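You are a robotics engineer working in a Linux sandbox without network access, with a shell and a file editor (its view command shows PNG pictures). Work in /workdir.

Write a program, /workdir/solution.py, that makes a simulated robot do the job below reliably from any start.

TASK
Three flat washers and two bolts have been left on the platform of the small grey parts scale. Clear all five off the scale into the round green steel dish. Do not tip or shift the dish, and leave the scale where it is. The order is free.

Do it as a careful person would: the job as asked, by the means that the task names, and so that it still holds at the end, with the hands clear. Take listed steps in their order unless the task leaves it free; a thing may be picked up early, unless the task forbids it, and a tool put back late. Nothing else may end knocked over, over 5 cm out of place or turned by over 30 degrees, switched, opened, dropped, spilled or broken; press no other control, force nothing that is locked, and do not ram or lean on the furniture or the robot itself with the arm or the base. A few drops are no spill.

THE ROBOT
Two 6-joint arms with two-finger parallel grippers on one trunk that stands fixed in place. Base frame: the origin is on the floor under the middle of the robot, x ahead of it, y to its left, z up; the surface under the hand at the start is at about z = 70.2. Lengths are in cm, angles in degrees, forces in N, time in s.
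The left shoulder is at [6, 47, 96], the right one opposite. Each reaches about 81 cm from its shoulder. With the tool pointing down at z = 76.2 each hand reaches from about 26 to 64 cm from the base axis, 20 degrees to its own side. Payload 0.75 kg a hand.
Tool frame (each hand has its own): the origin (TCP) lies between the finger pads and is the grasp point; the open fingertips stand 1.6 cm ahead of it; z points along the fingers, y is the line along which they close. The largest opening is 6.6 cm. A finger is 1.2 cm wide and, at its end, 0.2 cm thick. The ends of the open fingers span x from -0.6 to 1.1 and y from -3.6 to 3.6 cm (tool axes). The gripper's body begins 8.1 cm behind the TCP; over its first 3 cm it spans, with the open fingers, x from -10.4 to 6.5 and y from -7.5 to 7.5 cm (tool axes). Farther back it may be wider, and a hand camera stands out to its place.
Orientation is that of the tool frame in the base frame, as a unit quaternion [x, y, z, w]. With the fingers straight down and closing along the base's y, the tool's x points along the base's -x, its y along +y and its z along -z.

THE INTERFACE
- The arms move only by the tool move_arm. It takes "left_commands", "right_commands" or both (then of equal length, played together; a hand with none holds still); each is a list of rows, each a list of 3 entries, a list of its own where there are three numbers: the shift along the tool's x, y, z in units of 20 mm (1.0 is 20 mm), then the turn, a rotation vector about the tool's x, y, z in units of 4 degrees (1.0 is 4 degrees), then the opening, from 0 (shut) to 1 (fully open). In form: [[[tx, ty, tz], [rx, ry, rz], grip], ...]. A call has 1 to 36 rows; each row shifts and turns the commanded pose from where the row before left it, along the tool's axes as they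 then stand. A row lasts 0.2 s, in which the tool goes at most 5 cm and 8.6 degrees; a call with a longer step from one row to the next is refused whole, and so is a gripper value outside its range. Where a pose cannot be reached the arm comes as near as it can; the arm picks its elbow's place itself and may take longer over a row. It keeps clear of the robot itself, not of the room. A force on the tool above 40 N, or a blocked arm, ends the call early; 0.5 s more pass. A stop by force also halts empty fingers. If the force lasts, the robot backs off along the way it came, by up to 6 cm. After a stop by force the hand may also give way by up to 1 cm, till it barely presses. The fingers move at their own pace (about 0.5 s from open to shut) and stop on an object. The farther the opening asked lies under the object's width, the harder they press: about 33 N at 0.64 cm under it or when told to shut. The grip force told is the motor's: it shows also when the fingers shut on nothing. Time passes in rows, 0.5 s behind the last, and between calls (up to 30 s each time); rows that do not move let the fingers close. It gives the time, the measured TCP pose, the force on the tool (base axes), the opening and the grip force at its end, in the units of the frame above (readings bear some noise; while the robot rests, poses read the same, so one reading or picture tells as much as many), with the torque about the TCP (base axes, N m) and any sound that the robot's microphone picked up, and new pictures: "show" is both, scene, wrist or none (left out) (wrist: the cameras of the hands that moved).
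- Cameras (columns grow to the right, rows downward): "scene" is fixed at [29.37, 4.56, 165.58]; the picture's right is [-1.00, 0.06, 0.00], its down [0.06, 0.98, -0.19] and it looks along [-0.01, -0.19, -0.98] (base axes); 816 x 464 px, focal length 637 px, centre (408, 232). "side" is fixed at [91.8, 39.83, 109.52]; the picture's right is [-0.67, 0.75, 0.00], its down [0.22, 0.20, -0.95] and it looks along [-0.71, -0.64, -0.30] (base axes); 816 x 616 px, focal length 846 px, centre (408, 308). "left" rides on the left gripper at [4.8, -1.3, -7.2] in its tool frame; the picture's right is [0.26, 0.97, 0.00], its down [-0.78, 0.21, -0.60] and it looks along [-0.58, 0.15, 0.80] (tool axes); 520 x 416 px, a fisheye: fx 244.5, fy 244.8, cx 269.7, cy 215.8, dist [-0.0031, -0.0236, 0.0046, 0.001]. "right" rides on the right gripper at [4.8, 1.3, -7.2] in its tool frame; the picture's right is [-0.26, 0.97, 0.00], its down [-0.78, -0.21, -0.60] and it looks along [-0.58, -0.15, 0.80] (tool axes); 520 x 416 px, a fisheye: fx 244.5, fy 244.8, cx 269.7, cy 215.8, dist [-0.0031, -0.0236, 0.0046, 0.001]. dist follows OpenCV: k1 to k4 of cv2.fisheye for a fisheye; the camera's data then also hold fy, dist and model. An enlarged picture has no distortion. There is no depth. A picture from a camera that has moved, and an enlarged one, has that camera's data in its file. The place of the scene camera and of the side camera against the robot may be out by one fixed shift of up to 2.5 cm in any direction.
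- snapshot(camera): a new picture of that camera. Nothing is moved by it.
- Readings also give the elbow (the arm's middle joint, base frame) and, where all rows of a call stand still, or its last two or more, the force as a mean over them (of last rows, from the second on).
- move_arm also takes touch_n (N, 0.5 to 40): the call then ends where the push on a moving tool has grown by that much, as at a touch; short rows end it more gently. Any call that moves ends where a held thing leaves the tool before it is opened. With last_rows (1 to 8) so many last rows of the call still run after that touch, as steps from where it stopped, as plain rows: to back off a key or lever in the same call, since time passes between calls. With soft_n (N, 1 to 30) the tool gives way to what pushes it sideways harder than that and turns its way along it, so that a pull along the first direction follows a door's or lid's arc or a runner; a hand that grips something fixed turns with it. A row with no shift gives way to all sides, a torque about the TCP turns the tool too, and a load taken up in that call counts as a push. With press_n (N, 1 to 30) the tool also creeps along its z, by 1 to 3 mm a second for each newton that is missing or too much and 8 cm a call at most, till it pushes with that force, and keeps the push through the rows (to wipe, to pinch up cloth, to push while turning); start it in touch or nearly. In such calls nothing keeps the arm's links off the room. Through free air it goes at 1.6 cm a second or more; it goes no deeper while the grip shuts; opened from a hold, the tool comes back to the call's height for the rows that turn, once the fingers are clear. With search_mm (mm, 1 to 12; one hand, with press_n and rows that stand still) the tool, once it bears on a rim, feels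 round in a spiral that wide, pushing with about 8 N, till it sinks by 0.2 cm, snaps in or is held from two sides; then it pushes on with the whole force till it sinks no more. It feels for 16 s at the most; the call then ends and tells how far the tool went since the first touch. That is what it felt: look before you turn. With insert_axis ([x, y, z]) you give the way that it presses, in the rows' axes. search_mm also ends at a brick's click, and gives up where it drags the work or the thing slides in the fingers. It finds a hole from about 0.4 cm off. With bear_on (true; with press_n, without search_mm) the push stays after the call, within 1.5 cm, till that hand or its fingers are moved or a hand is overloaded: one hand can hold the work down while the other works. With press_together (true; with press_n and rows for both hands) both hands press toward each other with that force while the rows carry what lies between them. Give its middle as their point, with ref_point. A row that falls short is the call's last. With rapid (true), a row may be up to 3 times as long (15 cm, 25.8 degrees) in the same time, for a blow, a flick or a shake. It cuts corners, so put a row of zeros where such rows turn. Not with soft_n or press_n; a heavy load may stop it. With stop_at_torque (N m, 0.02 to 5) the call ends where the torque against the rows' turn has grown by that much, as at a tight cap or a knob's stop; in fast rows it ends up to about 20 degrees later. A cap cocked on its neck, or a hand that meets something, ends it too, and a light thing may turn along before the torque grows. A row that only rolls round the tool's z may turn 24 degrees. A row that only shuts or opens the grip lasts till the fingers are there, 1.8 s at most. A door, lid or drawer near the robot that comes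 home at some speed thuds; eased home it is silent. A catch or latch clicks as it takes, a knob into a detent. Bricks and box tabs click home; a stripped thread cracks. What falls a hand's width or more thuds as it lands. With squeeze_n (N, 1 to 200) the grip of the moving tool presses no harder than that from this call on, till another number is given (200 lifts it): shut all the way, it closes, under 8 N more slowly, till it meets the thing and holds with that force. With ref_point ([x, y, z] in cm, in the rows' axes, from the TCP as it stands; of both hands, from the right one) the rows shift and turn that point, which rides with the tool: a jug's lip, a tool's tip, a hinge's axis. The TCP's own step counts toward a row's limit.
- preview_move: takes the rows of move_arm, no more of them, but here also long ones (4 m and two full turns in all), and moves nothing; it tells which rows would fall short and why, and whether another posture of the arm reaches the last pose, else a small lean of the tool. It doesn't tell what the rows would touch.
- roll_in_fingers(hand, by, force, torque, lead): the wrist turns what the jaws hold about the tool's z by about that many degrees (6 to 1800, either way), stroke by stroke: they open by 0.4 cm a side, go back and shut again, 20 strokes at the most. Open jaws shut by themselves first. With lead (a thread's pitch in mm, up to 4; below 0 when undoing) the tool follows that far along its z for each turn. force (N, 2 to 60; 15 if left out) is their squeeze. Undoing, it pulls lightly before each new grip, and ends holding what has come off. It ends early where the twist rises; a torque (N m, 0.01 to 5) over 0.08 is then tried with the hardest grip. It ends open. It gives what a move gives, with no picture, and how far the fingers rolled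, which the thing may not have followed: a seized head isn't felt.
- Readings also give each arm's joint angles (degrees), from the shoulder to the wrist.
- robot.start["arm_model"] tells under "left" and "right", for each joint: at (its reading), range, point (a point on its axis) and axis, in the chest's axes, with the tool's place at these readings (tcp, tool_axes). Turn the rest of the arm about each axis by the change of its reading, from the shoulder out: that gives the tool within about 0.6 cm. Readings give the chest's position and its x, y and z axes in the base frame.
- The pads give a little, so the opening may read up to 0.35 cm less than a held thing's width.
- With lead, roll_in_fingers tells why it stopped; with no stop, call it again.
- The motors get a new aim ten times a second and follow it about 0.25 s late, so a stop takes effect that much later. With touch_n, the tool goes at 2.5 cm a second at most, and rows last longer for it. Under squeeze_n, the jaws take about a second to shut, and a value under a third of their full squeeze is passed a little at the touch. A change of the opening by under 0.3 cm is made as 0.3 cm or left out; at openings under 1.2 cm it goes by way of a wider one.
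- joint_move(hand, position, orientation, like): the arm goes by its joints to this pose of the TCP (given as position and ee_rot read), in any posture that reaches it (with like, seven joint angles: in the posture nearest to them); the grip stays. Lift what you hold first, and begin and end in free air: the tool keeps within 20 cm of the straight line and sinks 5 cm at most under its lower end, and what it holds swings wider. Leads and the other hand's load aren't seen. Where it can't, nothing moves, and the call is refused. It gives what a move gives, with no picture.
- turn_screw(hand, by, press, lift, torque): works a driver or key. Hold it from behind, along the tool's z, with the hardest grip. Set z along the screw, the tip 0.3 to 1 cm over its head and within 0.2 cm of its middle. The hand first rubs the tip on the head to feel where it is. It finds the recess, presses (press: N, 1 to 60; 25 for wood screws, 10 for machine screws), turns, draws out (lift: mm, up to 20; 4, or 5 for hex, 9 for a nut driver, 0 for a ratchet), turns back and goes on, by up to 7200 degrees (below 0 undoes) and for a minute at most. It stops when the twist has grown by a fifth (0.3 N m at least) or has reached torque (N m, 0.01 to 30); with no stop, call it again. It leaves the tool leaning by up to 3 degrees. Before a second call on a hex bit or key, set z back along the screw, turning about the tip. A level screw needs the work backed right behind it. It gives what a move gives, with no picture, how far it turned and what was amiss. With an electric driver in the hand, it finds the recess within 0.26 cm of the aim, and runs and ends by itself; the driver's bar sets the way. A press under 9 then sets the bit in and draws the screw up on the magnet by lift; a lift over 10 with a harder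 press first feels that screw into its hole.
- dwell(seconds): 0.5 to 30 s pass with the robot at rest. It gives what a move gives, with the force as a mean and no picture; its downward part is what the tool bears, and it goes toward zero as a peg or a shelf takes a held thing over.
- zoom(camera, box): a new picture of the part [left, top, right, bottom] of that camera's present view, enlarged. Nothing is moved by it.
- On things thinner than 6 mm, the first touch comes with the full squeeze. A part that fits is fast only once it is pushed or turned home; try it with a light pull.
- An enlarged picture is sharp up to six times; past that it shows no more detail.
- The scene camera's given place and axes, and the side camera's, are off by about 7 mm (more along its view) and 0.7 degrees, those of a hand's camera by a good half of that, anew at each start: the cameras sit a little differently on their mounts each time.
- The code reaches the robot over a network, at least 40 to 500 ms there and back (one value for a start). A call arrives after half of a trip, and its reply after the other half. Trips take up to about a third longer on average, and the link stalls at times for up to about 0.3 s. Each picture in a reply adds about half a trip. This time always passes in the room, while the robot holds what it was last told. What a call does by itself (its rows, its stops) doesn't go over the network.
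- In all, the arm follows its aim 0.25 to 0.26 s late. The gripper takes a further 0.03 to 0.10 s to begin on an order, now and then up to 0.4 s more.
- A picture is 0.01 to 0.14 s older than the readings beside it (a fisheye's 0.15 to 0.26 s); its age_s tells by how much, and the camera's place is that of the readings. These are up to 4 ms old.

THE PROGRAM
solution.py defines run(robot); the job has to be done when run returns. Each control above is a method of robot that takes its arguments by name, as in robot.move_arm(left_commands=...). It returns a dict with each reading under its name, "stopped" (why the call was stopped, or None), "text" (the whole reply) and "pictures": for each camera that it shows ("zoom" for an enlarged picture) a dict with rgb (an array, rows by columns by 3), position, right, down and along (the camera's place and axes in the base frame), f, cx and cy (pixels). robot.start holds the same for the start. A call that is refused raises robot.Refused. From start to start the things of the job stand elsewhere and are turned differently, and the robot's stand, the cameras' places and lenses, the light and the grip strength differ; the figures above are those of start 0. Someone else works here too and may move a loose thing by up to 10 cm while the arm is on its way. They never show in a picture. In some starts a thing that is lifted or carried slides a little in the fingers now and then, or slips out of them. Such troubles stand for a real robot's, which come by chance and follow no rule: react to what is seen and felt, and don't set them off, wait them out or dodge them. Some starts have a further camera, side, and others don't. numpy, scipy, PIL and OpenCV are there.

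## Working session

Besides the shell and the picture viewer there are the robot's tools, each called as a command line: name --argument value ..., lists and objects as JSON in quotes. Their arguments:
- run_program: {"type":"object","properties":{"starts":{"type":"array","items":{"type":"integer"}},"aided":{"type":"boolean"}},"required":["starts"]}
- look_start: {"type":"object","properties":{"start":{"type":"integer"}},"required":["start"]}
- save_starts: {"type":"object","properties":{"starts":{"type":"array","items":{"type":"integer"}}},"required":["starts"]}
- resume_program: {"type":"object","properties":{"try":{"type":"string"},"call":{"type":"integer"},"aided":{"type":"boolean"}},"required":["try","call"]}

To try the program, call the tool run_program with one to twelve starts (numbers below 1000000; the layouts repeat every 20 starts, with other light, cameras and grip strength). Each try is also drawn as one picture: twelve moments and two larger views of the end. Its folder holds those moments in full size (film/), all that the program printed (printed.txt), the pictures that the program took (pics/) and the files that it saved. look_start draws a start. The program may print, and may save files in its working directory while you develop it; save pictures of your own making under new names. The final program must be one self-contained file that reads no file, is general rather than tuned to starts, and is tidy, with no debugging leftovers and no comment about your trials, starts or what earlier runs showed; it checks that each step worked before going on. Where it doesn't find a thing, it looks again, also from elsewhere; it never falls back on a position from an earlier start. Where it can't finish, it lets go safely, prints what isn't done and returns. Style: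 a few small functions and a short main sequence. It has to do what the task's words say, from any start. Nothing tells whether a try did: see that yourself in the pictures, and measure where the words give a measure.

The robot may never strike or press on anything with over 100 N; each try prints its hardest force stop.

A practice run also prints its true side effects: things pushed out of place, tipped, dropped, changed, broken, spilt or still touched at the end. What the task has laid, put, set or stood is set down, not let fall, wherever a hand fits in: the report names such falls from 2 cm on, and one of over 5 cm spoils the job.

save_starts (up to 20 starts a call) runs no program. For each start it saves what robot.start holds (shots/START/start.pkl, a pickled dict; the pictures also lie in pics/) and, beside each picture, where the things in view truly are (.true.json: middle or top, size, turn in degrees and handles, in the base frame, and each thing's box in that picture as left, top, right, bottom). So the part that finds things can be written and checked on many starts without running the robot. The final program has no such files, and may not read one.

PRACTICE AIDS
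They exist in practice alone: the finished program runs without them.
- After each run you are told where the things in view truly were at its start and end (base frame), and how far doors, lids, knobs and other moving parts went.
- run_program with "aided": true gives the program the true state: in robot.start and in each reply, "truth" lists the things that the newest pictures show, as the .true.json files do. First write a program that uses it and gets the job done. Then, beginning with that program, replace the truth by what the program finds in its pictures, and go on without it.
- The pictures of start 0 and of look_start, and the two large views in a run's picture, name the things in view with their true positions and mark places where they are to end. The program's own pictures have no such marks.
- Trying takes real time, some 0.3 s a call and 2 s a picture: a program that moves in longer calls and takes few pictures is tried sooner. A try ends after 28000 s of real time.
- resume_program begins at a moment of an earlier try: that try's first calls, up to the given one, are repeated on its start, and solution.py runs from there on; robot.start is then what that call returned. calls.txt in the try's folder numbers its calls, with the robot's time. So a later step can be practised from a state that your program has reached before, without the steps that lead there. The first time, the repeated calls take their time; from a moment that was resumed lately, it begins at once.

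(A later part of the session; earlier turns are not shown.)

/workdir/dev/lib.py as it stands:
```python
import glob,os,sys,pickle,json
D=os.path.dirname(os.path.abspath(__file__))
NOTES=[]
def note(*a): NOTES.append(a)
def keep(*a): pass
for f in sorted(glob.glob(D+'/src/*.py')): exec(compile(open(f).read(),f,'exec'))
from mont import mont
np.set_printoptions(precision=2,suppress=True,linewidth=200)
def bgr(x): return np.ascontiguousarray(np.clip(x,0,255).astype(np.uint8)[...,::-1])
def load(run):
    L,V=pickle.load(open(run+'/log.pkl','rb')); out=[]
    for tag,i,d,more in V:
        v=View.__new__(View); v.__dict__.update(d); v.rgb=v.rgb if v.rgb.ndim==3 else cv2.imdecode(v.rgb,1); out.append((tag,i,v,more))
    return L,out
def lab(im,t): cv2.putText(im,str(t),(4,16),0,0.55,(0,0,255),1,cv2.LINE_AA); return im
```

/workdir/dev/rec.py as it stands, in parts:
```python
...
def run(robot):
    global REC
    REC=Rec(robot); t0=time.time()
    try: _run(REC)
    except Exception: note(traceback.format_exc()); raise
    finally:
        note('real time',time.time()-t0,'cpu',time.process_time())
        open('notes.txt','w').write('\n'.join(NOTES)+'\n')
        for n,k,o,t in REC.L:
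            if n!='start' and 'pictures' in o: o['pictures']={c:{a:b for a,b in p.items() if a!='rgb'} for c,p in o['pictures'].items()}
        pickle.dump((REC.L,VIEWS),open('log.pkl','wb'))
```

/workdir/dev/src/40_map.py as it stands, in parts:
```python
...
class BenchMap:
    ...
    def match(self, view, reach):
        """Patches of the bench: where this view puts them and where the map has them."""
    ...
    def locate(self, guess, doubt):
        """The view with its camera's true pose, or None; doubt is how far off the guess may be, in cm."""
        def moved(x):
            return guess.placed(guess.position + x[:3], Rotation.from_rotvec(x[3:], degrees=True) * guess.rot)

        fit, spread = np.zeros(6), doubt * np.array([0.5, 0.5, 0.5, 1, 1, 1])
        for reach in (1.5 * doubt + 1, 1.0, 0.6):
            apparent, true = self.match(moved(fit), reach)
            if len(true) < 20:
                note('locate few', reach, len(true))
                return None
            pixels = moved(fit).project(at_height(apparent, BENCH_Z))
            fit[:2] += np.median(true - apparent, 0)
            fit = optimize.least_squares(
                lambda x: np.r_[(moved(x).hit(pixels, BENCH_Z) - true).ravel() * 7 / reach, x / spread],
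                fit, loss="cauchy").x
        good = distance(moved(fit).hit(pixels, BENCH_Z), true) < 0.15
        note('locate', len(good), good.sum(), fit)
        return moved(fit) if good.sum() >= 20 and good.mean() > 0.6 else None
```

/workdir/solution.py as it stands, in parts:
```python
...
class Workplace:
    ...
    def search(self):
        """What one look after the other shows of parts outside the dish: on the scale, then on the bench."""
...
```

```bash
cd /workdir/dev; cat > build.py <<'EOF'
import sys,glob,re,ast
src=''.join(open(f).read() for f in sorted(glob.glob('/workdir/dev/src/*.py')))
if sys.argv[1]=='dev':
    out=src+open('/workdir/dev/rec.py').read()
else:
    lines=src.split('\n'); drop=set()
    for node in ast.walk(ast.parse(src)):
        if isinstance(node,ast.Expr) and isinstance(node.value,ast.Call) and getattr(node.value.func,'id','') in('note','keep'):
            drop|=set(range(node.lineno-1,node.end_lineno))
    out='\n'.join(l for i,l in enumerate(lines) if i not in drop and '.thread =' not in l).rstrip()+'\n'
    assert not re.search(r'\b(note|keep|told|truth|held)\(',out)
compile(out,'solution.py','exec')
open(sys.argv[2] if len(sys.argv)>2 else '/workdir/solution.py','w').write(out); print(len(out.split('\n')),'lines')
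EOF
python3 build.py final /tmp/final.py; python3 build.py dev; ls runs ../runs 2>/dev/null; ls /workdir; cat t_det.py t_views.py
```

```text
949 lines
1016 lines
../runs:
002_start0
003_start14
003_start19
003_start5
003_start9
006_start14
006_start19
006_start2
007_start14
007_start2
dev
pics
runs
shots
solution.py
start0
"""t_det.py run... : rerun detectors on kept views; compare with truth"""
from lib import *
import lib,time
lib.WASHER_LEAST=lib.BOLT_LEAST=0.2
from multiprocessing import Pool
cv2.setNumThreads(1)
def one(a):
    run,i,v,m=a; xy,z,half,sc,_,T=m; t0=time.time()
    P=washers_in(v,xy,z,half)+bolts_in(v,xy,z,half,Scale(*sc)); s=''
    for kind in('washer','bolt'):
        good=[];bad=[Part('',np.zeros(2),0,0)]
        TT=[x for x in T if x[0]==kind]
        for p in sorted([p for p in P if p.kind==kind],key=lambda p:-p.score):
            e=[p.xy-x[1]-(0.4*unit(x[3]) if kind=='bolt' else 0) for x in TT]
            j=np.argmin([np.linalg.norm(x) for x in e]) if e else None
            if e and np.linalg.norm(e[j])<1.2:
                good.append(f'{p.score:.2f}'+(f'(t{getattr(p,"thread",0):.2f} e{turned(e[j],-TT[j][3]).round(1)} {(p.yaw-TT[j][3]+180)%360-180:.0f})' if kind=='bolt' else '')); TT.pop(j)
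            else: bad.append(p)
        b=max(bad,key=lambda p:p.score)
        s+=f' {kind[0]} {" ".join(good)} bad {b.score:.2f}'+(f'(t{b.thread:.2f})' if hasattr(b,'thread') else '')
    return f'{run[-7:]} {i} h{v.position[2]-z:.0f}'+s+f' {time.time()-t0:.1f}s'
J=[]
for run in sys.argv[1:]:
    lo,hi=0,1e9
    if ':' in run: run,lo,hi=run.split(':'); lo,hi=int(lo),int(hi)
    L,V=load(run); J+=[(run,i,v,m) for t,i,v,m in V if t=='parts' and lo<=i<=hi]
with Pool(2) as p: print('\n'.join(p.map(one,J)))
"""t_views.py run idx... : rectified kept views with detections"""
from lib import *
L,V=load(sys.argv[1]); want=[int(a) for a in sys.argv[2:]]; ims=[]
for t,i,v,m in V:
    if i not in want: continue
    if t=='self': ims.append(lab(bgr(v.rgb),f'{t} {i}')); continue
    xy,z,half,sc,P,T=m; res=200/half; g=Grid(xy,half,res); im=bgr(v.sample(g.xy,z+.5)*1.2)
    px=lambda p:((p-g.xy[0,0])*res)[::-1].astype(int)
    for p in P:
        if p['kind']=='washer': cv2.circle(im,px(p['xy']),int(1.2*res),(0,0,255),1)
        else: cv2.arrowedLine(im,px(p['xy']-2.5*unit(p['yaw'])),px(p['xy']+2.5*unit(p['yaw'])),(0,0,255),1)
    ims.append(lab(im,f"{i} "+' '.join(f"{p['kind'][0]}{p['score']:.2f}" for p in P)))
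mont(ims,4,'/tmp/m.png',(400,400))
```

run_program --starts '[14,2]' --aided true

```text
start 14: the program ran to its end; ended at 291 s after 260 calls; force stops 0; side effects: none; picture: runs/008_start14/film.png
truly, at the start (base frame, cm): bolt middle [61.6, 5.6, 72.9], turned -37.0 degrees; washer dish middle [25.2, 14.4, 72.0], turned 139.0 degrees; bolt middle [56.8, -0.8, 72.9], turned -37.0 degrees; washer middle [56.6, 10.6, 72.1], turned -127.0 degrees; washer middle [53.6, 6.6, 72.1], turned -127.0 degrees; washer middle [50.6, 2.6, 72.1], turned -127.0 degrees; parts scale middle [56.4, 2.0, 71.1], turned -37.0 degrees; fuel bottle cap middle [60.0, -30.0, 88.6], turned -90.0 degrees; spark plugs carton middle [56.5, 27.5, 72.9], turned -99.0 degrees; parts scale tare button middle [55.7, -8.2, 72.1], slid to -0.0 (shut 0.0, open 0.2); right tool box latch middle [56.8, 43.8, 76.4], turned to 0.0 degrees (shut 0.0, open 60.0); fuel bottle middle [60.0, -30.0, 79.7], turned -90.0 degrees
truly, at the end (base frame, cm): bolt middle [26.3, 12.5, 72.0], turned -35.0 degrees; washer dish middle [25.2, 14.4, 72.0], turned 139.0 degrees; bolt middle [25.0, 13.7, 71.6], turned -84.0 degrees; washer middle [23.7, 12.7, 70.7], turned -74.0 degrees; washer middle [25.1, 15.4, 70.7], turned -92.0 degrees; washer middle [27.2, 14.2, 70.7], turned -77.0 degrees; parts scale middle [56.5, 2.0, 71.1], turned -37.0 degrees; right tool box latch middle [56.8, 43.8, 76.4], turned to 0.0 degrees (shut 0.0, open 60.0); crimper anvil middle [51.8, 69.4, 81.9], slid to -0.0 (shut 0.0, open 1.1); fuel bottle cap middle [60.0, -30.0, 88.6], turned -90.0 degrees; rubber mallet middle [39.4, 65.3, 73.2], turned -126.0 degrees; crimper jaws middle [48.3, 68.9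, 72.8], turned to -0.0 degrees (shut 0.0, open 6.0); hose clips carton middle [56.5, -60.5, 73.7], turned -76.0 degrees; fuel bottle middle [60.0, -30.0, 79.7], turned -90.0 degrees; funnel middle [62.0, -44.0, 75.2], turned -90.0 degrees; left tool box latch middle [56.0, 71.8, 76.4], turned to 0.0 degrees (shut 0.0, open 60.0)
truly, parts that move: parts scale tare button slides from 0 (shut) to 2 (open) mm: -0 at the start, -0 to -0 on the way, -0 at the end; right tool box latch turns from 0 (shut) to 60 (open) degrees: 0 at the start, 0 to 0 on the way, 0 at the end; crimper anvil slides from 0 (shut) to 11 (open) mm: -0 at the start, -0 to -0 on the way, -0 at the end; crimper jaws turns from 0 (shut) to 6 (open) degrees: -0 at the start, -0 to -0 on the way, -0 at the end; left tool box latch turns from 0 (shut) to 60 (open) degrees: 0 at the start, 0 to 0 on the way, 0 at the end

start 2: the program ran to its end; ended at 324 s after 244 calls; force stops 0; side effects: none; picture: runs/008_start2/film.png
truly, at the start (base frame, cm): bolt middle [51.5, -9.7, 72.9], turned 10.0 degrees; washer dish middle [26.1, 4.7, 72.0], turned 78.0 degrees; bolt middle [52.9, -17.6, 72.9], turned 10.0 degrees; washer middle [44.5, -10.0, 72.1], turned -80.0 degrees; washer middle [45.3, -14.9, 72.1], turned -80.0 degrees; washer middle [46.2, -19.8, 72.1], turned -80.0 degrees; parts scale middle [50.6, -16.0, 71.1], turned 10.0 degrees; fuel bottle cap middle [60.0, -40.0, 88.6], turned -90.0 degrees; fuel bottle middle [60.0, -40.0, 79.7], turned -90.0 degrees; spark plugs carton middle [56.5, 17.5, 72.9], turned -99.0 degrees; parts scale tare button middle [57.5, -23.5, 72.1], slid to -0.0 (shut 0.0, open 0.2); right tool box latch middle [56.8, 33.8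, 76.4], turned to 0.0 degrees (shut 0.0, open 60.0); funnel middle [62.0, -54.0, 75.2], turned -90.0 degrees
truly, at the end (base frame, cm): bolt middle [27.0, 5.0, 71.6], turned 4.0 degrees; washer dish middle [26.1, 4.7, 72.0], turned 78.0 degrees; bolt middle [27.6, 2.9, 71.5], turned 0.0 degrees; washer middle [25.1, 3.0, 70.7], turned -118.0 degrees; washer middle [26.1, 6.3, 70.7], turned -124.0 degrees; washer middle [28.1, 4.5, 70.7], turned -104.0 degrees; parts scale middle [50.7, -15.9, 71.1], turned 10.0 degrees; crimper anvil middle [51.8, 59.4, 81.9], slid to -0.0 (shut 0.0, open 1.1); fuel bottle cap middle [60.0, -40.0, 88.6], turned -90.0 degrees; rubber mallet middle [39.4, 55.3, 73.2], turned -126.0 degrees; crimper jaws middle [48.3, 58.9, 72.8], turned to -0.0 degrees (shut 0.0, open 6.0); fuel bottle middle [60.0, -40.0, 79.7], turned -90.0 degrees; left tool box latch middle [56.0, 61.8, 76.4], turned to 0.0 degrees (shut 0.0, open 60.0); right tool box latch middle [56.8, 33.8, 76.4], turned to 0.0 degrees (shut 0.0, open 60.0); corner bead crimper middle [49.5, 73.4, 74.6], turned -82.0 degrees; funnel middle [62.0, -54.0, 75.2], turned -90.0 degrees
truly, parts that move: parts scale tare button slides from 0 (shut) to 2 (open) mm: -0 at the start, -0 to -0 on the way, -0 at the end; right tool box latch turns from 0 (shut) to 60 (open) degrees: 0 at the start, 0 to 0 on the way, 0 at the end; crimper anvil slides from 0 (shut) to 11 (open) mm: -0 at the start, -0 to -0 on the way, -0 at the end; crimper jaws turns from 0 (shut) to 6 (open) degrees: -0 at the start, -0 to -0 on the way, -0 at the end; left tool box latch turns from 0 (shut) to 60 (open) degrees: 0 at the start, 0 to 0 on the way, 0 at the end; tool box lid turns from 0 (shut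) to 100 (open) degrees: -0 at the start, -0 to -0 on the way, -0 at the end
```

```bash
cd /workdir; cat runs/008_start14/printed.txt | head; cut -c1-190 runs/008_start14/notes.txt | grep -v -e spot_ -e preview -e 'locate' | head -230
```

```text
[1] play l tip [31.02 47.09 98.64] lag [ 0.02  0.09 -0.35] w 6.60 Fz 4.60
[2] play r tip [ 31.01 -46.96  98.64] lag [ 0.01  0.04 -0.35] w 6.60 Fz 5.10
[4] scale Scale(xy=array([56.81,  1.  ]), yaw=np.float64(323.1007643960925)) 1.02
[7] scale Scale(xy=array([56.5 ,  1.24]), yaw=np.float64(323.1094969201679)) 1.00
[9] seen by scene w[50.65  1.84] s0.83 | w[53.75  5.89] s0.69 | w[56.7   9.89] s0.51 | b[57.2  -1.66]324 s0.96 | b[62.    4.74]324 s0.97
[9] ==== GRASP w[50.65  1.84] s0.83
[11] plan left [50.81  1.67 72.14] [-45.  16.   0.] 16.00 near 0.00
[13] plan right [50.85  2.06 72.22] [48. 26.  0.] 26.00 near 0.00
[14] play l tip [46.89  5.92 91.95] lag [ 0.01  0.27 -0.05] w 4.99 Fz -2.10
[15] fingertips left [None, array([0.82, 2.81])]
[16] found itself left [ 0.55 -0.97 -0.24] [ 2.14 -0.86 -3.03]
[17] seen by left w[50.7   1.89] s0.89 | w[53.7   5.89] s0.93 | w[56.7   9.94] s0.66 | b[56.95 -1.76]320 s0.43
[19] plan left [50.81  1.78 72.1 ] [-45.  12.   0.] 12.00 near 0.00
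[20] play l tip [50.79  1.81 80.23] lag [-0.02  0.03  0.13] w 3.59 Fz 0.30
[21] fingertips left [array([ 0.85, -1.72]), array([0.84, 2.07])]
[21] lens [-0.53 -0.11  0.45]
[22] found itself left [ 0.2  -0.52  0.  ] [ 1.99 -0.71 -3.26]
[23] seen by left w[50.7   1.94] s0.82 | w[53.7   5.94] s0.67
[24] play l tip [50.78  1.96 75.88] lag [-0.03  0.14  0.28] w 3.59 Fz 5.00
[25] seen by left w[50.8   1.94] s0.88 | w[53.8   5.94] s0.74
[26] play l tip [50.92  1.87 73.02] lag [-0.02  0.18  0.2 ] w 3.59 Fz 5.50
[27] seen by left w[50.75  1.99] s0.84
[28] play l tip [51.12  1.67 72.25] lag [ 0.24 -0.02  0.35] w 3.59 Fz 6.80
[29] play l tip [51.17  1.61 72.27] lag [ 0.29 -0.08  0.77] w 3.59 Fz 7.00
[29] touch [ 0.31 -0.26  0.17] [-0.85 -0.69 -0.02]
[30] seen by left w[50.7   2.04] s0.76
[30] SEAT [ 0.44 -0.04 -0.11] 0.31
[31] play l tip [50.25  2.49 77.66] lag [-0.55  0.57 -2.45] w 3.59 Fz -6.70
[32] found itself left [ 0.18 -0.48 -0.28] [ 1.99 -0.49 -3.34]
[33] seen by left w[50.55  2.04] s0.76 | w[53.5   5.99] s0.63
[34] play l tip [50.91  1.81 76.2 ] lag [ 0.25 -0.11  0.6 ] w 3.59 Fz 5.60
[35] seen by left w[50.55  2.09] s0.73 | w[53.5   6.04] s0.64
[36] play l tip [50.69  1.95 73.1 ] lag [ 0.28 -0.14  0.59] w 3.59 Fz 5.10
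[37] seen by left w[50.55  2.14] s0.71
[38] play l tip [50.59  2.12 71.97] lag [ 0.21 -0.04  0.46] w 3.59 Fz 7.00
[39] play l tip [50.67  2.02 71.97] lag [ 0.29 -0.14  0.86] w 3.59 Fz 5.90
[39] touch [ 0.01 -0.   -0.13] [ 0.37 -0.24  0.17]
[40] seen by left w[50.6   2.09] s0.76
[40] SEAT [-0.06 -0.01 -0.  ] 0.34
[41] play l tip [50.55  1.79 72.09] lag [ 0.17 -0.37  0.85] w 2.24 Fz 6.80
[43] plan left [27.   13.8  71.44] [0. 0. 0.] 8.80 near 0.00
[44] play l tip [49.95  2.38 72.09] lag [-0.43  0.22 -2.06] w 2.24 Fz -9.10
[45] play l tip [49.77  2.64 74.44] lag [-0.61  0.48 -2.64] w 2.24 Fz -8.50
[46] play l tip [49.86  2.57 75.36] lag [-0.52  0.4  -2.52] w 2.24 Fz -8.50
[47] play l tip [46.8   4.55 74.85] lag [-0.2   0.58 -2.02] w 2.24 Fz -6.40
[47]    low point 74.68 
[48] play l tip [43.96  5.92 75.35] lag [-0.18  0.55 -1.75] w 2.24 Fz -6.60
[48]    low point 75.17 
[49] play l tip [41.12  7.38 75.24] lag [-0.16  0.6  -1.6 ] w 2.24 Fz -6.50
[49]    low point 75.05 
[50] play l tip [38.33  8.64 75.36] lag [-0.1   0.46 -1.35] w 2.24 Fz -7.10
[50]    low point 75.15 
[51] play l tip [35.52 10.06 75.16] lag [-0.05  0.48 -1.32] w 2.24 Fz -7.00
[51]    low point 74.93 
[52] play l tip [32.74 11.33 75.31] lag [ 0.03  0.34 -1.15] w 2.24 Fz -7.30
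[52]    low point 75.06 
[53] play l tip [29.99 12.76 75.33] lag [ 0.13  0.36 -0.95] w 2.24 Fz -7.40
[53]    low point 75.08 
[54] play l tip [27.14 14.05 75.28] lag [ 0.14  0.25 -0.81] w 2.24 Fz -7.50
[54]    low point 75.03 
[55] found itself left [ 0.3  -0.43  0.05] [ 0.97 -0.64 -4.58]
[57] play l tip [27.32 14.01 72.7 ] lag [0.12 0.21 0.26] w 2.24 Fz 5.70
[58] play l tip [27.34 13.74 71.51] lag [0.26 0.15 0.34] w 2.24 Fz 7.50
[58] RELEASE [ 0.14 -0.06  0.08] 
[59] play l tip [27.41 13.62 71.5 ] lag [0.33 0.03 0.33] w 3.04 Fz 5.20
[60] play l tip [27.17 14.07 81.83] lag [-0.24  0.45 -0.97] w 3.04 Fz -10.00
[61] play l tip [27.19 14.01 81.91] lag [-0.22  0.39 -0.89] w 6.60 Fz -6.70
[63] seen by left w[27.15 13.55] s0.90
[63] DELIVERED {'washer': 1}
[64] play l tip [22.98 20.53 93.85] lag [ 0.11 -0.2  -0.15] w 6.60 Fz -1.00
[65] play l tip [30.67 46.87 98.9 ] lag [-0.33 -0.13 -0.09] w 6.60 Fz -7.90
[67] scale Scale(xy=array([56.49,  1.26]), yaw=np.float64(322.9676157352453)) 1.00
[69] seen by scene w[53.64  5.91] s0.63 | w[56.74  9.91] s0.56 | b[57.19 -1.74]324 s0.99 | b[62.09  4.66]324 s0.97
[69] ==== GRASP w[53.64  5.91] s0.63
[71] plan left [53.76  5.81 72.1 ] [-41.  12.   0.] 12.00 near 0.00
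[72] play l tip [49.57  9.58 92.06] lag [-0.    0.16  0.06] w 4.99 Fz -5.00
[73] found itself left [ 0.15 -0.47  0.08] [ 2.23 -0.74 -3.13]
[74] seen by left w[53.64  5.96] s0.94 | w[56.69  9.96] s0.96 | b[57.14 -1.29]324 s0.52
[76] plan left [53.76  5.86 72.1 ] [-41.  12.   0.] 12.00 near 0.00
[77] play l tip [53.75  5.88 80.31] lag [-0.    0.02  0.21] w 3.59 Fz 1.00
[78] found itself left [ 0.15 -0.55  0.02] [ 2.16 -0.55 -3.2 ]
[79] seen by left w[53.69  5.96] s0.91 | w[56.74  9.96] s0.75
[80] play l tip [53.95  5.81 76.11] lag [ 0.14 -0.05  0.5 ] w 3.59 Fz 3.50
[81] seen by left w[53.54  6.11] s0.83 | w[56.54 10.06] s0.66
[82] play l tip [53.72  6.02 73.16] lag [ 0.2  -0.03  0.55] w 3.59 Fz 4.00
[83] seen by left w[53.74  6.01] s0.82
[84] play l tip [53.77  5.97 72.28] lag [0.11 0.02 0.73] w 3.59 Fz 9.90
[85] play l tip [53.91  5.84 72.26] lag [ 0.26 -0.11  1.11] w 3.59 Fz 12.30
[85] touch [ 0.06 -0.07  0.15] [-0.23 -0.28 -0.13]
[86] seen by left w[53.69  6.06] s0.80
[86] SEAT [ 0.15  0.02 -0.04] 0.33
[87] play l tip [53.88  5.57 72.12] lag [ 0.23 -0.37  1.13] w 2.26 Fz 10.50
[89] plan left [25.7  14.67 71.51] [-30. -16.   0.] 9.89 near 0.00
[90] play l tip [53.27  6.14 72.11] lag [-0.38  0.2  -1.79] w 2.26 Fz -7.40
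[91] play l tip [53.19  6.23 74.69] lag [-0.46  0.29 -2.14] w 2.26 Fz -8.00
[92] play l tip [49.87  7.76 74.47] lag [-0.27  0.6  -2.04] w 2.26 Fz -8.10
[93] play l tip [49.86  7.74 75.24] lag [-0.28  0.58 -2.07] w 2.26 Fz -7.60
[93]    low point 75.06 
[94] play l tip [47.03  8.59 75.44] lag [-0.06  0.48 -1.74] w 2.26 Fz -7.60
[94]    low point 75.23 
[95] play l tip [43.69  9.5  75.3 ] lag [-0.34  0.46 -1.57] w 2.21 Fz -6.00
[95]    low point 75.06 
[96] play l tip [40.94 10.28 75.24] lag [-0.03  0.3  -1.48] w 2.21 Fz -8.10
[96]    low point 74.99 
[97] play l tip [37.91 11.22 75.25] lag [-0.    0.3  -1.41] w 2.21 Fz -8.40
[97]    low point 74.97 
[98] play l tip [34.83 12.33 75.46] lag [-0.03  0.47 -1.15] w 2.21 Fz -6.90
[98]    low point 75.17 
[99] play l tip [31.78 13.12 75.23] lag [-0.03  0.33 -1.13] w 2.21 Fz -7.40
[99]    low point 74.93 
[100] play l tip [28.77 14.13 75.37] lag [ 0.02  0.4  -0.97] w 2.21 Fz -7.50
[100]    low point 75.07 
[101] play l tip [25.75 15.01 75.28] lag [ 0.05  0.34 -0.9 ] w 2.21 Fz -7.70
[101]    low point 74.98 
[102] found itself left [ 0.49 -0.29  0.08] [ 0.68  0.01 -4.31]
[104] play l tip [25.95 14.79 72.84] lag [0.05 0.13 0.33] w 2.21 Fz 5.50
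[105] play l tip [26.03 14.74 71.49] lag [0.19 0.2  0.31] w 2.21 Fz 6.00
[105] RELEASE [ 0.13  0.07 -0.02] 
[106] play l tip [26.1  14.62 71.47] lag [0.25 0.09 0.28] w 3.02 Fz 4.80
[107] play l tip [25.77 15.11 81.74] lag [-0.33  0.48 -1.06] w 3.02 Fz -9.80
[108] play l tip [25.92 15.09 81.79] lag [-0.18  0.46 -1.01] w 6.60 Fz -7.70
[110] seen by left w[25.5  14.85] s0.89 | w[27.25 13.6 ] s0.76
[110] DELIVERED {'washer': 2}
[111] play l tip [21.8  21.65 93.43] lag [ 0.12 -0.22 -0.57] w 6.60 Fz -1.00
[112] play l tip [30.58 46.96 98.54] lag [-0.42 -0.04 -0.45] w 6.60 Fz -6.40
[114] scale Scale(xy=array([56.5 ,  1.27]), yaw=np.float64(322.9436861922441)) 1.00
[116] seen by scene w[56.75  9.92] s0.53 | b[57.2  -1.73]324 s1.00 | b[62.1   4.67]324 s0.98
[116] ==== GRASP w[56.75  9.92] s0.53
[118] plan left [56.88  9.82 72.1 ] [-36.  12.   0.] 12.00 near 0.00
[119] play l tip [52.42 13.18 92.15] lag [0.   0.1  0.15] w 4.99 Fz -4.80
[120] found itself left [ 0.08 -0.45  0.08] [ 2.33 -0.59 -3.12]
[121] seen by left w[56.6   9.97] s0.93 | b[61.65  4.72]320 s0.52
[123] plan left [56.73  9.87 72.1 ] [-36.  12.   0.] 12.00 near 0.00
[124] play l tip [56.6   9.88 80.2 ] lag [-0.12  0.01  0.09] w 3.59 Fz 0.90
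[125] found itself left [ 0.13 -0.57 -0.01] [ 2.18 -0.4  -3.25]
[126] seen by left w[56.7   9.97] s0.90
[127] play l tip [56.9   9.68 76.23] lag [ 0.07 -0.19  0.62] w 3.59 Fz 5.70
[128] seen by left w[56.75  9.97] s0.88
[129] play l tip [56.69 10.15 72.69] lag [-0.11  0.08  0.2 ] w 3.59 Fz 5.40
[130] seen by left w[56.7  10.02] s0.89
[131] play l tip [56.87  9.88 72.25] lag [-0.07  0.04  0.35] w 3.59 Fz 7.20
[132] play l tip [56.97  9.84 72.25] lag [ 0.03 -0.    0.75] w 3.59 Fz 10.40
[132] touch [ 0.14 -0.09  0.14] [-0.09 -0.12  0.09]
[133] seen by left w[56.65 10.07] s0.82
[133] SEAT [ 0.22 -0.   -0.05] 0.33
[134] play l tip [56.94  9.6  72.1 ] lag [ 0.   -0.24  0.75] w 2.26 Fz 7.90
[136] plan left [24.3  12.24 71.51] [ 15. -16.   0.] 13.57 near 0.13
[137] play l tip [56.32 10.06 72.13] lag [-0.62  0.22 -2.13] w 2.26 Fz -9.80
[138] play l tip [56.22 10.19 74.74] lag [-0.72  0.35 -2.41] w 2.26 Fz -7.60
[139] play l tip [52.67 10.99 74.8 ] lag [-0.37  0.6  -1.98] w 2.26 Fz -6.50
[139]    low point 74.63 
[140] play l tip [49.51 11.08 75.25] lag [-0.33  0.48 -1.83] w 2.26 Fz -7.40
[140]    low point 75.04 
[141] play l tip [46.39 11.3  75.41] lag [-0.26  0.5  -1.57] w 2.26 Fz -8.50
[141]    low point 75.16 
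[142] play l tip [43.18 11.56 75.25] lag [-0.27  0.55 -1.49] w 2.26 Fz -6.50
[142]    low point 74.98 
[143] play l tip [40.07 11.64 75.27] lag [-0.19  0.42 -1.41] w 2.26 Fz -6.70
[143]    low point 74.99 
[144] play l tip [36.93 11.79 75.4 ] lag [-0.14  0.37 -1.21] w 2.26 Fz -6.50
[144]    low point 75.11 
[145] play l tip [33.77 11.96 75.34] lag [-0.11  0.34 -1.08] w 2.26 Fz -7.20
[145]    low point 75.05 
[146] play l tip [30.68 12.12 75.31] lag [-0.01  0.29 -0.98] w 2.26 Fz -7.00
[146]    low point 75.02 
[147] play l tip [27.48 12.42 75.29] lag [-0.01  0.38 -0.9 ] w 2.26 Fz -6.50
[147]    low point 75.00 
[148] play l tip [24.37 12.62 75.28] lag [ 0.07  0.38 -0.82] w 2.26 Fz -7.00
[148]    low point 75.00 
[149] found itself left [ 0.16 -0.31  0.14] [ 0.54 -0.19 -4.59]
[151] play l tip [24.66 12.31 72.85] lag [0.16 0.07 0.35] w 2.26 Fz 5.50
[152] play l tip [24.49 12.25 71.4 ] lag [0.14 0.07 0.24] w 2.26 Fz 7.20
[152] RELEASE [-0.01  0.01 -0.1 ] 
[153] play l tip [24.53 12.17 71.36] lag [ 0.19 -0.01  0.2 ] w 3.07 Fz 5.60
[154] play l tip [24.21 12.64 81.77] lag [-0.32  0.48 -1.03] w 3.07 Fz -9.10
[155] play l tip [24.27 12.57 81.87] lag [-0.26  0.41 -0.93] w 6.58 Fz -8.50
[157] seen by left w[23.8 12. ] s0.91 | w[25.4  14.85] s0.86 | w[27.15 13.55] s0.78
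[157] DELIVERED {'washer': 3}
[158] play l tip [20.81 19.34 93.65] lag [ 0.29 -0.3  -0.35] w 6.58 Fz -0.90
[159] play l tip [30.55 46.62 98.37] lag [-0.45 -0.38 -0.62] w 6.58 Fz -5.70
[161] scale Scale(xy=array([56.51,  1.27]), yaw=np.float64(322.8742986748299)) 1.00
[163] seen by scene b[57.21 -1.73]324 s1.01 | b[62.11  4.67]324 s0.98
[163] ==== GRASP b[57.21 -1.73]324 s1.01
[165] plan left [57.21 -1.73 72.57] [-36.  40. -10.] 55.76 near 0.00
[166] play l tip [52.4   3.35 92.08] lag [0.17 0.33 0.08] w 4.97 Fz -5.90
[167] found itself left [ 0.1  -0.45  0.  ] [ 2.22 -0.91 -2.64]
[168] seen by left b[57.11 -1.53]324 s0.76 | b[61.91  4.57]324 s0.67
[170] plan left [57.11 -1.53 72.32] [-36.  40.   0.] 40.75 near 0.00
[171] play l tip [57.27 -1.57 80.78] lag [ 0.16 -0.04  0.46] w 2.47 Fz 4.30
[172] found itself left [-0.04 -0.85 -0.15] [ 2.93 -1.12 -3.37]
[173] seen by left b[57.21 -1.53]324 s0.79
[174] play l tip [57.22 -1.76 76.35] lag [ 0.01 -0.23  0.53] w 2.47 Fz 4.50
[175] seen by left b[57.21 -1.53]324 s0.53
[176] play l tip [56.98 -1.2  72.82] lag [-0.22  0.1   0.02] w 2.47 Fz 6.90
[177] play l tip [57.39 -1.44 72.42] lag [-0.05  0.18  0.12] w 2.47 Fz 8.00
[178] play l tip [57.59 -1.67 72.41] lag [ 0.15 -0.05  0.51] w 2.47 Fz 6.30
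[178] touch [ 0.38 -0.14  0.09] [-0.21 -0.33  0.15]
[178] SEAT [ 0.3  -0.1  -0.26] 0.11
[179] play l tip [57.59 -1.7  72.31] lag [ 0.16 -0.08  0.5 ] w 0.83 Fz 6.70
[181] plan left [25.2  12.   71.84] [-105.   32.  -16.] 21.38 near 0.00
[182] play l tip [57.1  -1.21 72.34] lag [-0.34  0.42 -2.37] w 0.83 Fz -11.30
[183] play l tip [57.11 -1.18 75.11] lag [-0.33  0.44 -2.54] w 0.83 Fz -10.60
[184] play l tip [53.38  0.52 74.7 ] lag [-0.53  0.38 -2.5 ] w 0.83 Fz -9.30
[185] play l tip [53.52  0.42 75.67] lag [-0.4   0.29 -2.33] w 0.83 Fz -10.10
[185]    low point 75.15 
[186] play l tip [50.17  1.79 75.51] lag [-0.55  0.33 -2.23] w 0.83 Fz -8.30
[186]    low point 74.92 
[187] play l tip [47.33  3.04 75.92] lag [-0.2   0.26 -1.78] w 0.83 Fz -9.80
[187]    low point 75.30 
[188] play l tip [44.09  4.41 75.56] lag [-0.25  0.32 -1.73] w 0.83 Fz -10.20
[188]    low point 74.91 
[189] play l tip [40.92  5.77 75.79] lag [-0.23  0.36 -1.48] w 0.83 Fz -10.20
[189]    low point 75.11 
[190] play l tip [37.77  6.96 75.76] lag [-0.2   0.23 -1.27] w 0.83 Fz -8.70
[190]    low point 75.08 
[191] play l tip [34.62  8.23 75.61] lag [-0.15  0.18 -1.21] w 0.83 Fz -9.80
[191]    low point 74.93 
[192] play l tip [31.56  9.61 75.75] lag [-0.02  0.24 -0.99] w 0.83 Fz -11.10
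[192]    low point 75.09 
[193] play l tip [28.29 10.92 75.79] lag [-0.1   0.24 -0.74] w 0.83 Fz -8.90
[193]    low point 75.12 
[194] play l tip [25.26 12.27 75.61] lag [ 0.06  0.27 -0.68] w 0.83 Fz -9.30
[194]    low point 74.95 
[197] play l tip [25.59 12.43 73.34] lag [-0.01  0.03  0.5 ] w 0.83 Fz 7.20
[198] play l tip [25.55 12.47 71.73] lag [-0.07  0.1   0.4 ] w 0.83 Fz 7.40
[198] RELEASE [-0.05  0.07 -0.1 ] 
[199] play l tip [25.7  12.33 71.75] lag [ 0.09 -0.04  0.42] w 1.64 Fz 7.40
[200] play l tip [25.59 12.68 82.12] lag [-0.11  0.34 -0.68] w 1.64 Fz -9.90
[201] play l tip [25.64 12.59 82.28] lag [-0.06  0.26 -0.52] w 6.58 Fz -6.90
[203] seen by left w[24.3  12.25] s0.85 | w[27.6 13.8] s0.85 | b[25.9 13. ]272 s0.60
```

View /workdir/runs/008_start14/film.png

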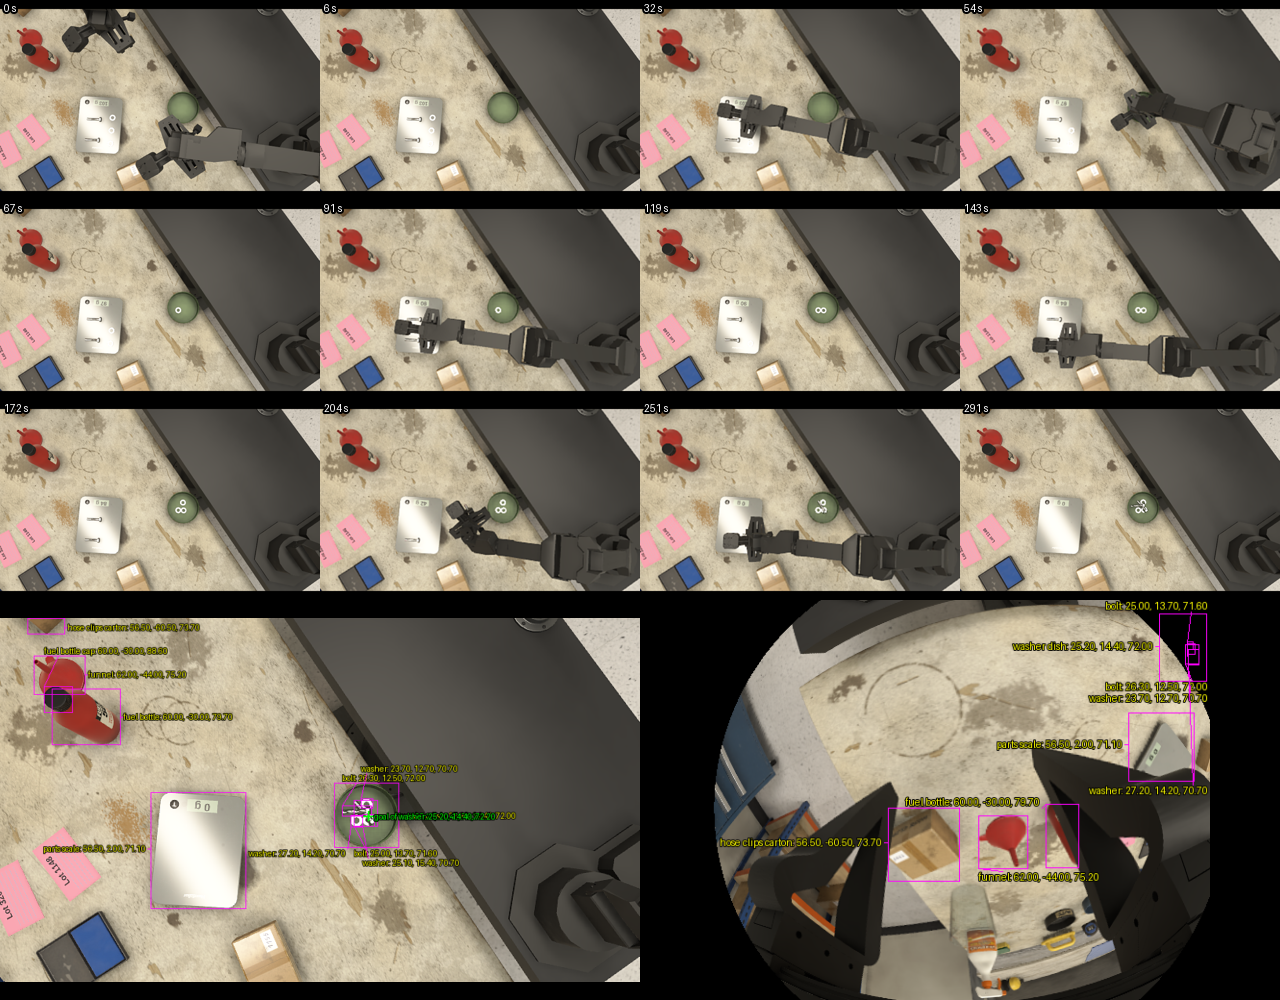

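```bash
cd /workdir/dev; cat > summ.py <<'EOF'
"""summ.py run... : one line per grasp round"""
import sys,re,os
for run in sys.argv[1:]:
    print('##',run, open(run+'/printed.txt').read().strip()[:300] if os.path.exists(run+'/printed.txt') else '')
    cur=''; low=[]; ws=[]; lastplan=''; pre=[]
    def flush():
        global cur,low,ws
        if cur: print(cur+(f' low {min(low):.1f}' if low else '')+' w '+'>'.join(ws))
        cur='';low=[];ws=[]
    for l in open(run+'/notes.txt'):
        l=l.rstrip(); m=re.match(r'\[(\d+)\] (.*)',l)
        if not m: print(l); continue
        i,t=m.groups(); t=re.sub(r'\s+',' ',t).replace('[ ','[').replace(' ]',']')
        if t.startswith('==== GRASP'): flush(); cur=f'[{i}] '+t[11:]
        elif t.startswith('plan'): lastplan=re.sub(r'plan (.)\w+ \[.*?\] (\[.*?\]) (\S+) near.*',r'\1\2c\3',t).replace('. ',' ')
        elif t.startswith('touch'): cur+=' '+lastplan+' t'+t[6:t.index(']')+1]
        elif t.startswith('SEAT'): cur+=' S'+t[5:t.index(']')+1]
        elif t.startswith('RELEASE'): cur+=' '+lastplan+' R'+t[8:]
        elif t.startswith(' low point'): low.append(float(t.split()[2]))
        elif t.startswith('play'):
            w=float(re.search(r' w (\S+)',t).group(1))
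            if w<2.42 and (not ws or abs(w-float(ws[-1]))>0.025) and not 1.45<w<1.8: ws.append(f'{w:.2f}')
        elif t.startswith('STOPPED'): cur+=f' !![{i}] '+t[:150]
        elif t.startswith('fingertips') and 'None' in t: cur+=' (nofing)'
        elif t.startswith('locate few'): cur+=' (few)'
        elif t.startswith('DELIVERED'): cur+=' D'+''.join(re.findall(r'\d',t))
        elif t.startswith('seen by') and 'FALSE' in t: cur+=f' F[{i}]'+'|'.join(p.strip()[0]+p.split(' s')[-1][:4] for p in t.split(' ',3)[3].split('|') if 'FALSE' in p)
        elif t.startswith('real time') or t.startswith('Traceback'): flush(); print(l[:200])
        elif t.startswith('!'): cur+=f' [{i}]'+t[:120]
EOF
python3 summ.py ../runs/008_start14 ../runs/008_start2
```

```text
## ../runs/008_start14 
[9] w[50.65 1.84] s0.83 (nofing) l[-45 12 0.]c12.00 t[0.31 -0.26 0.17] S[0.44 -0.04 -0.11] l[-45 12 0.]c12.00 t[0.01 -0. -0.13] S[-0.06 -0.01 -0.] l[0 0 0.]c8.80 R[0.14 -0.06 0.08] D1 low 74.7 w 2.24
[69] w[53.64 5.91] s0.63 l[-41 12 0.]c12.00 t[0.06 -0.07 0.15] S[0.15 0.02 -0.04] l[-30 -16 0.]c9.89 R[0.13 0.07 -0.02] D2 low 74.9 w 2.26>2.21
[116] w[56.75 9.92] s0.53 l[-36 12 0.]c12.00 t[0.14 -0.09 0.14] S[0.22 -0. -0.05] l[15 -16 0.]c13.57 R[-0.01 0.01 -0.1] D3 low 74.6 w 2.26
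[163] b[57.21 -1.73]324 s1.01 l[-36 40 0.]c40.75 t[0.38 -0.14 0.09] S[0.3 -0.1 -0.26] (few) l[-105 32 -16.]c21.38 R[-0.05 0.07 -0.1] D31 low 74.9 w 0.83
[209] b[62.13 4.67]324 s0.99 l[-36 38 0.]c38.10 t[0.31 0.06 0.16] S[0.16 -0.23 -0.15] (few) l[-30 8 -24.]c36.70 R[0.06 -0.02 -0.06] D32 low 74.7 w 0.83
[260] real time 251.21 cpu 53.51
## ../runs/008_start2 
[9] w[45.68 -19.58] s0.79 r[35 0 0.]c0.00 t[-0.12 -0.08 0.07] S[-0.14 -0.01 -0.01] r[10 0 0.]c1.46 R[0.14 -0. 0.04] F[50]b0.40 D1 low 74.8 w 2.27
[56] w[43.94 -9.71] s0.75 r[45 0 0.]c0.00 t[0.05 -0.05 0.07] S[0.07 0.07 -0.01] r[10 -16 0.]c6.27 R[0.08 0.05 0.07] F[96]b0.43|b0.43 D2 low 74.8 w 2.27
[102] w[44.8 -14.61] s0.76 r[40 0 0.]c0.00 t[0.01 -0.1 0.09] S[-0.02 0.04 -0.01] r[-5 -16 8.]c12.45 R[0.06 -0.07 -0.04] D3 low 74.8 w 2.29
[148] b[52.73 -17.05]16 s0.73 r[16 0 0.]c1.67 t[-0.11 -0.12 0.07] S[-0.14 0.08 -0.01] r[10 0 0.]c9.95 R[0.15 -0.02 0.01] F[189]b0.45 D31 low 74.8 w 0.85
[195] b[51.33 -9.04]16 s0.71 r[12 6 0.]c8.77 t[0.2 0.17 0.1] S[0.22 -0.12 -0.04] r[10 0 0.]c14.44 R[0.2 -0.16 -0.06] F[234]b0.41|b0.40 D32 low 74.7 w 0.83
[244] real time 258.31 cpu 51.90
```

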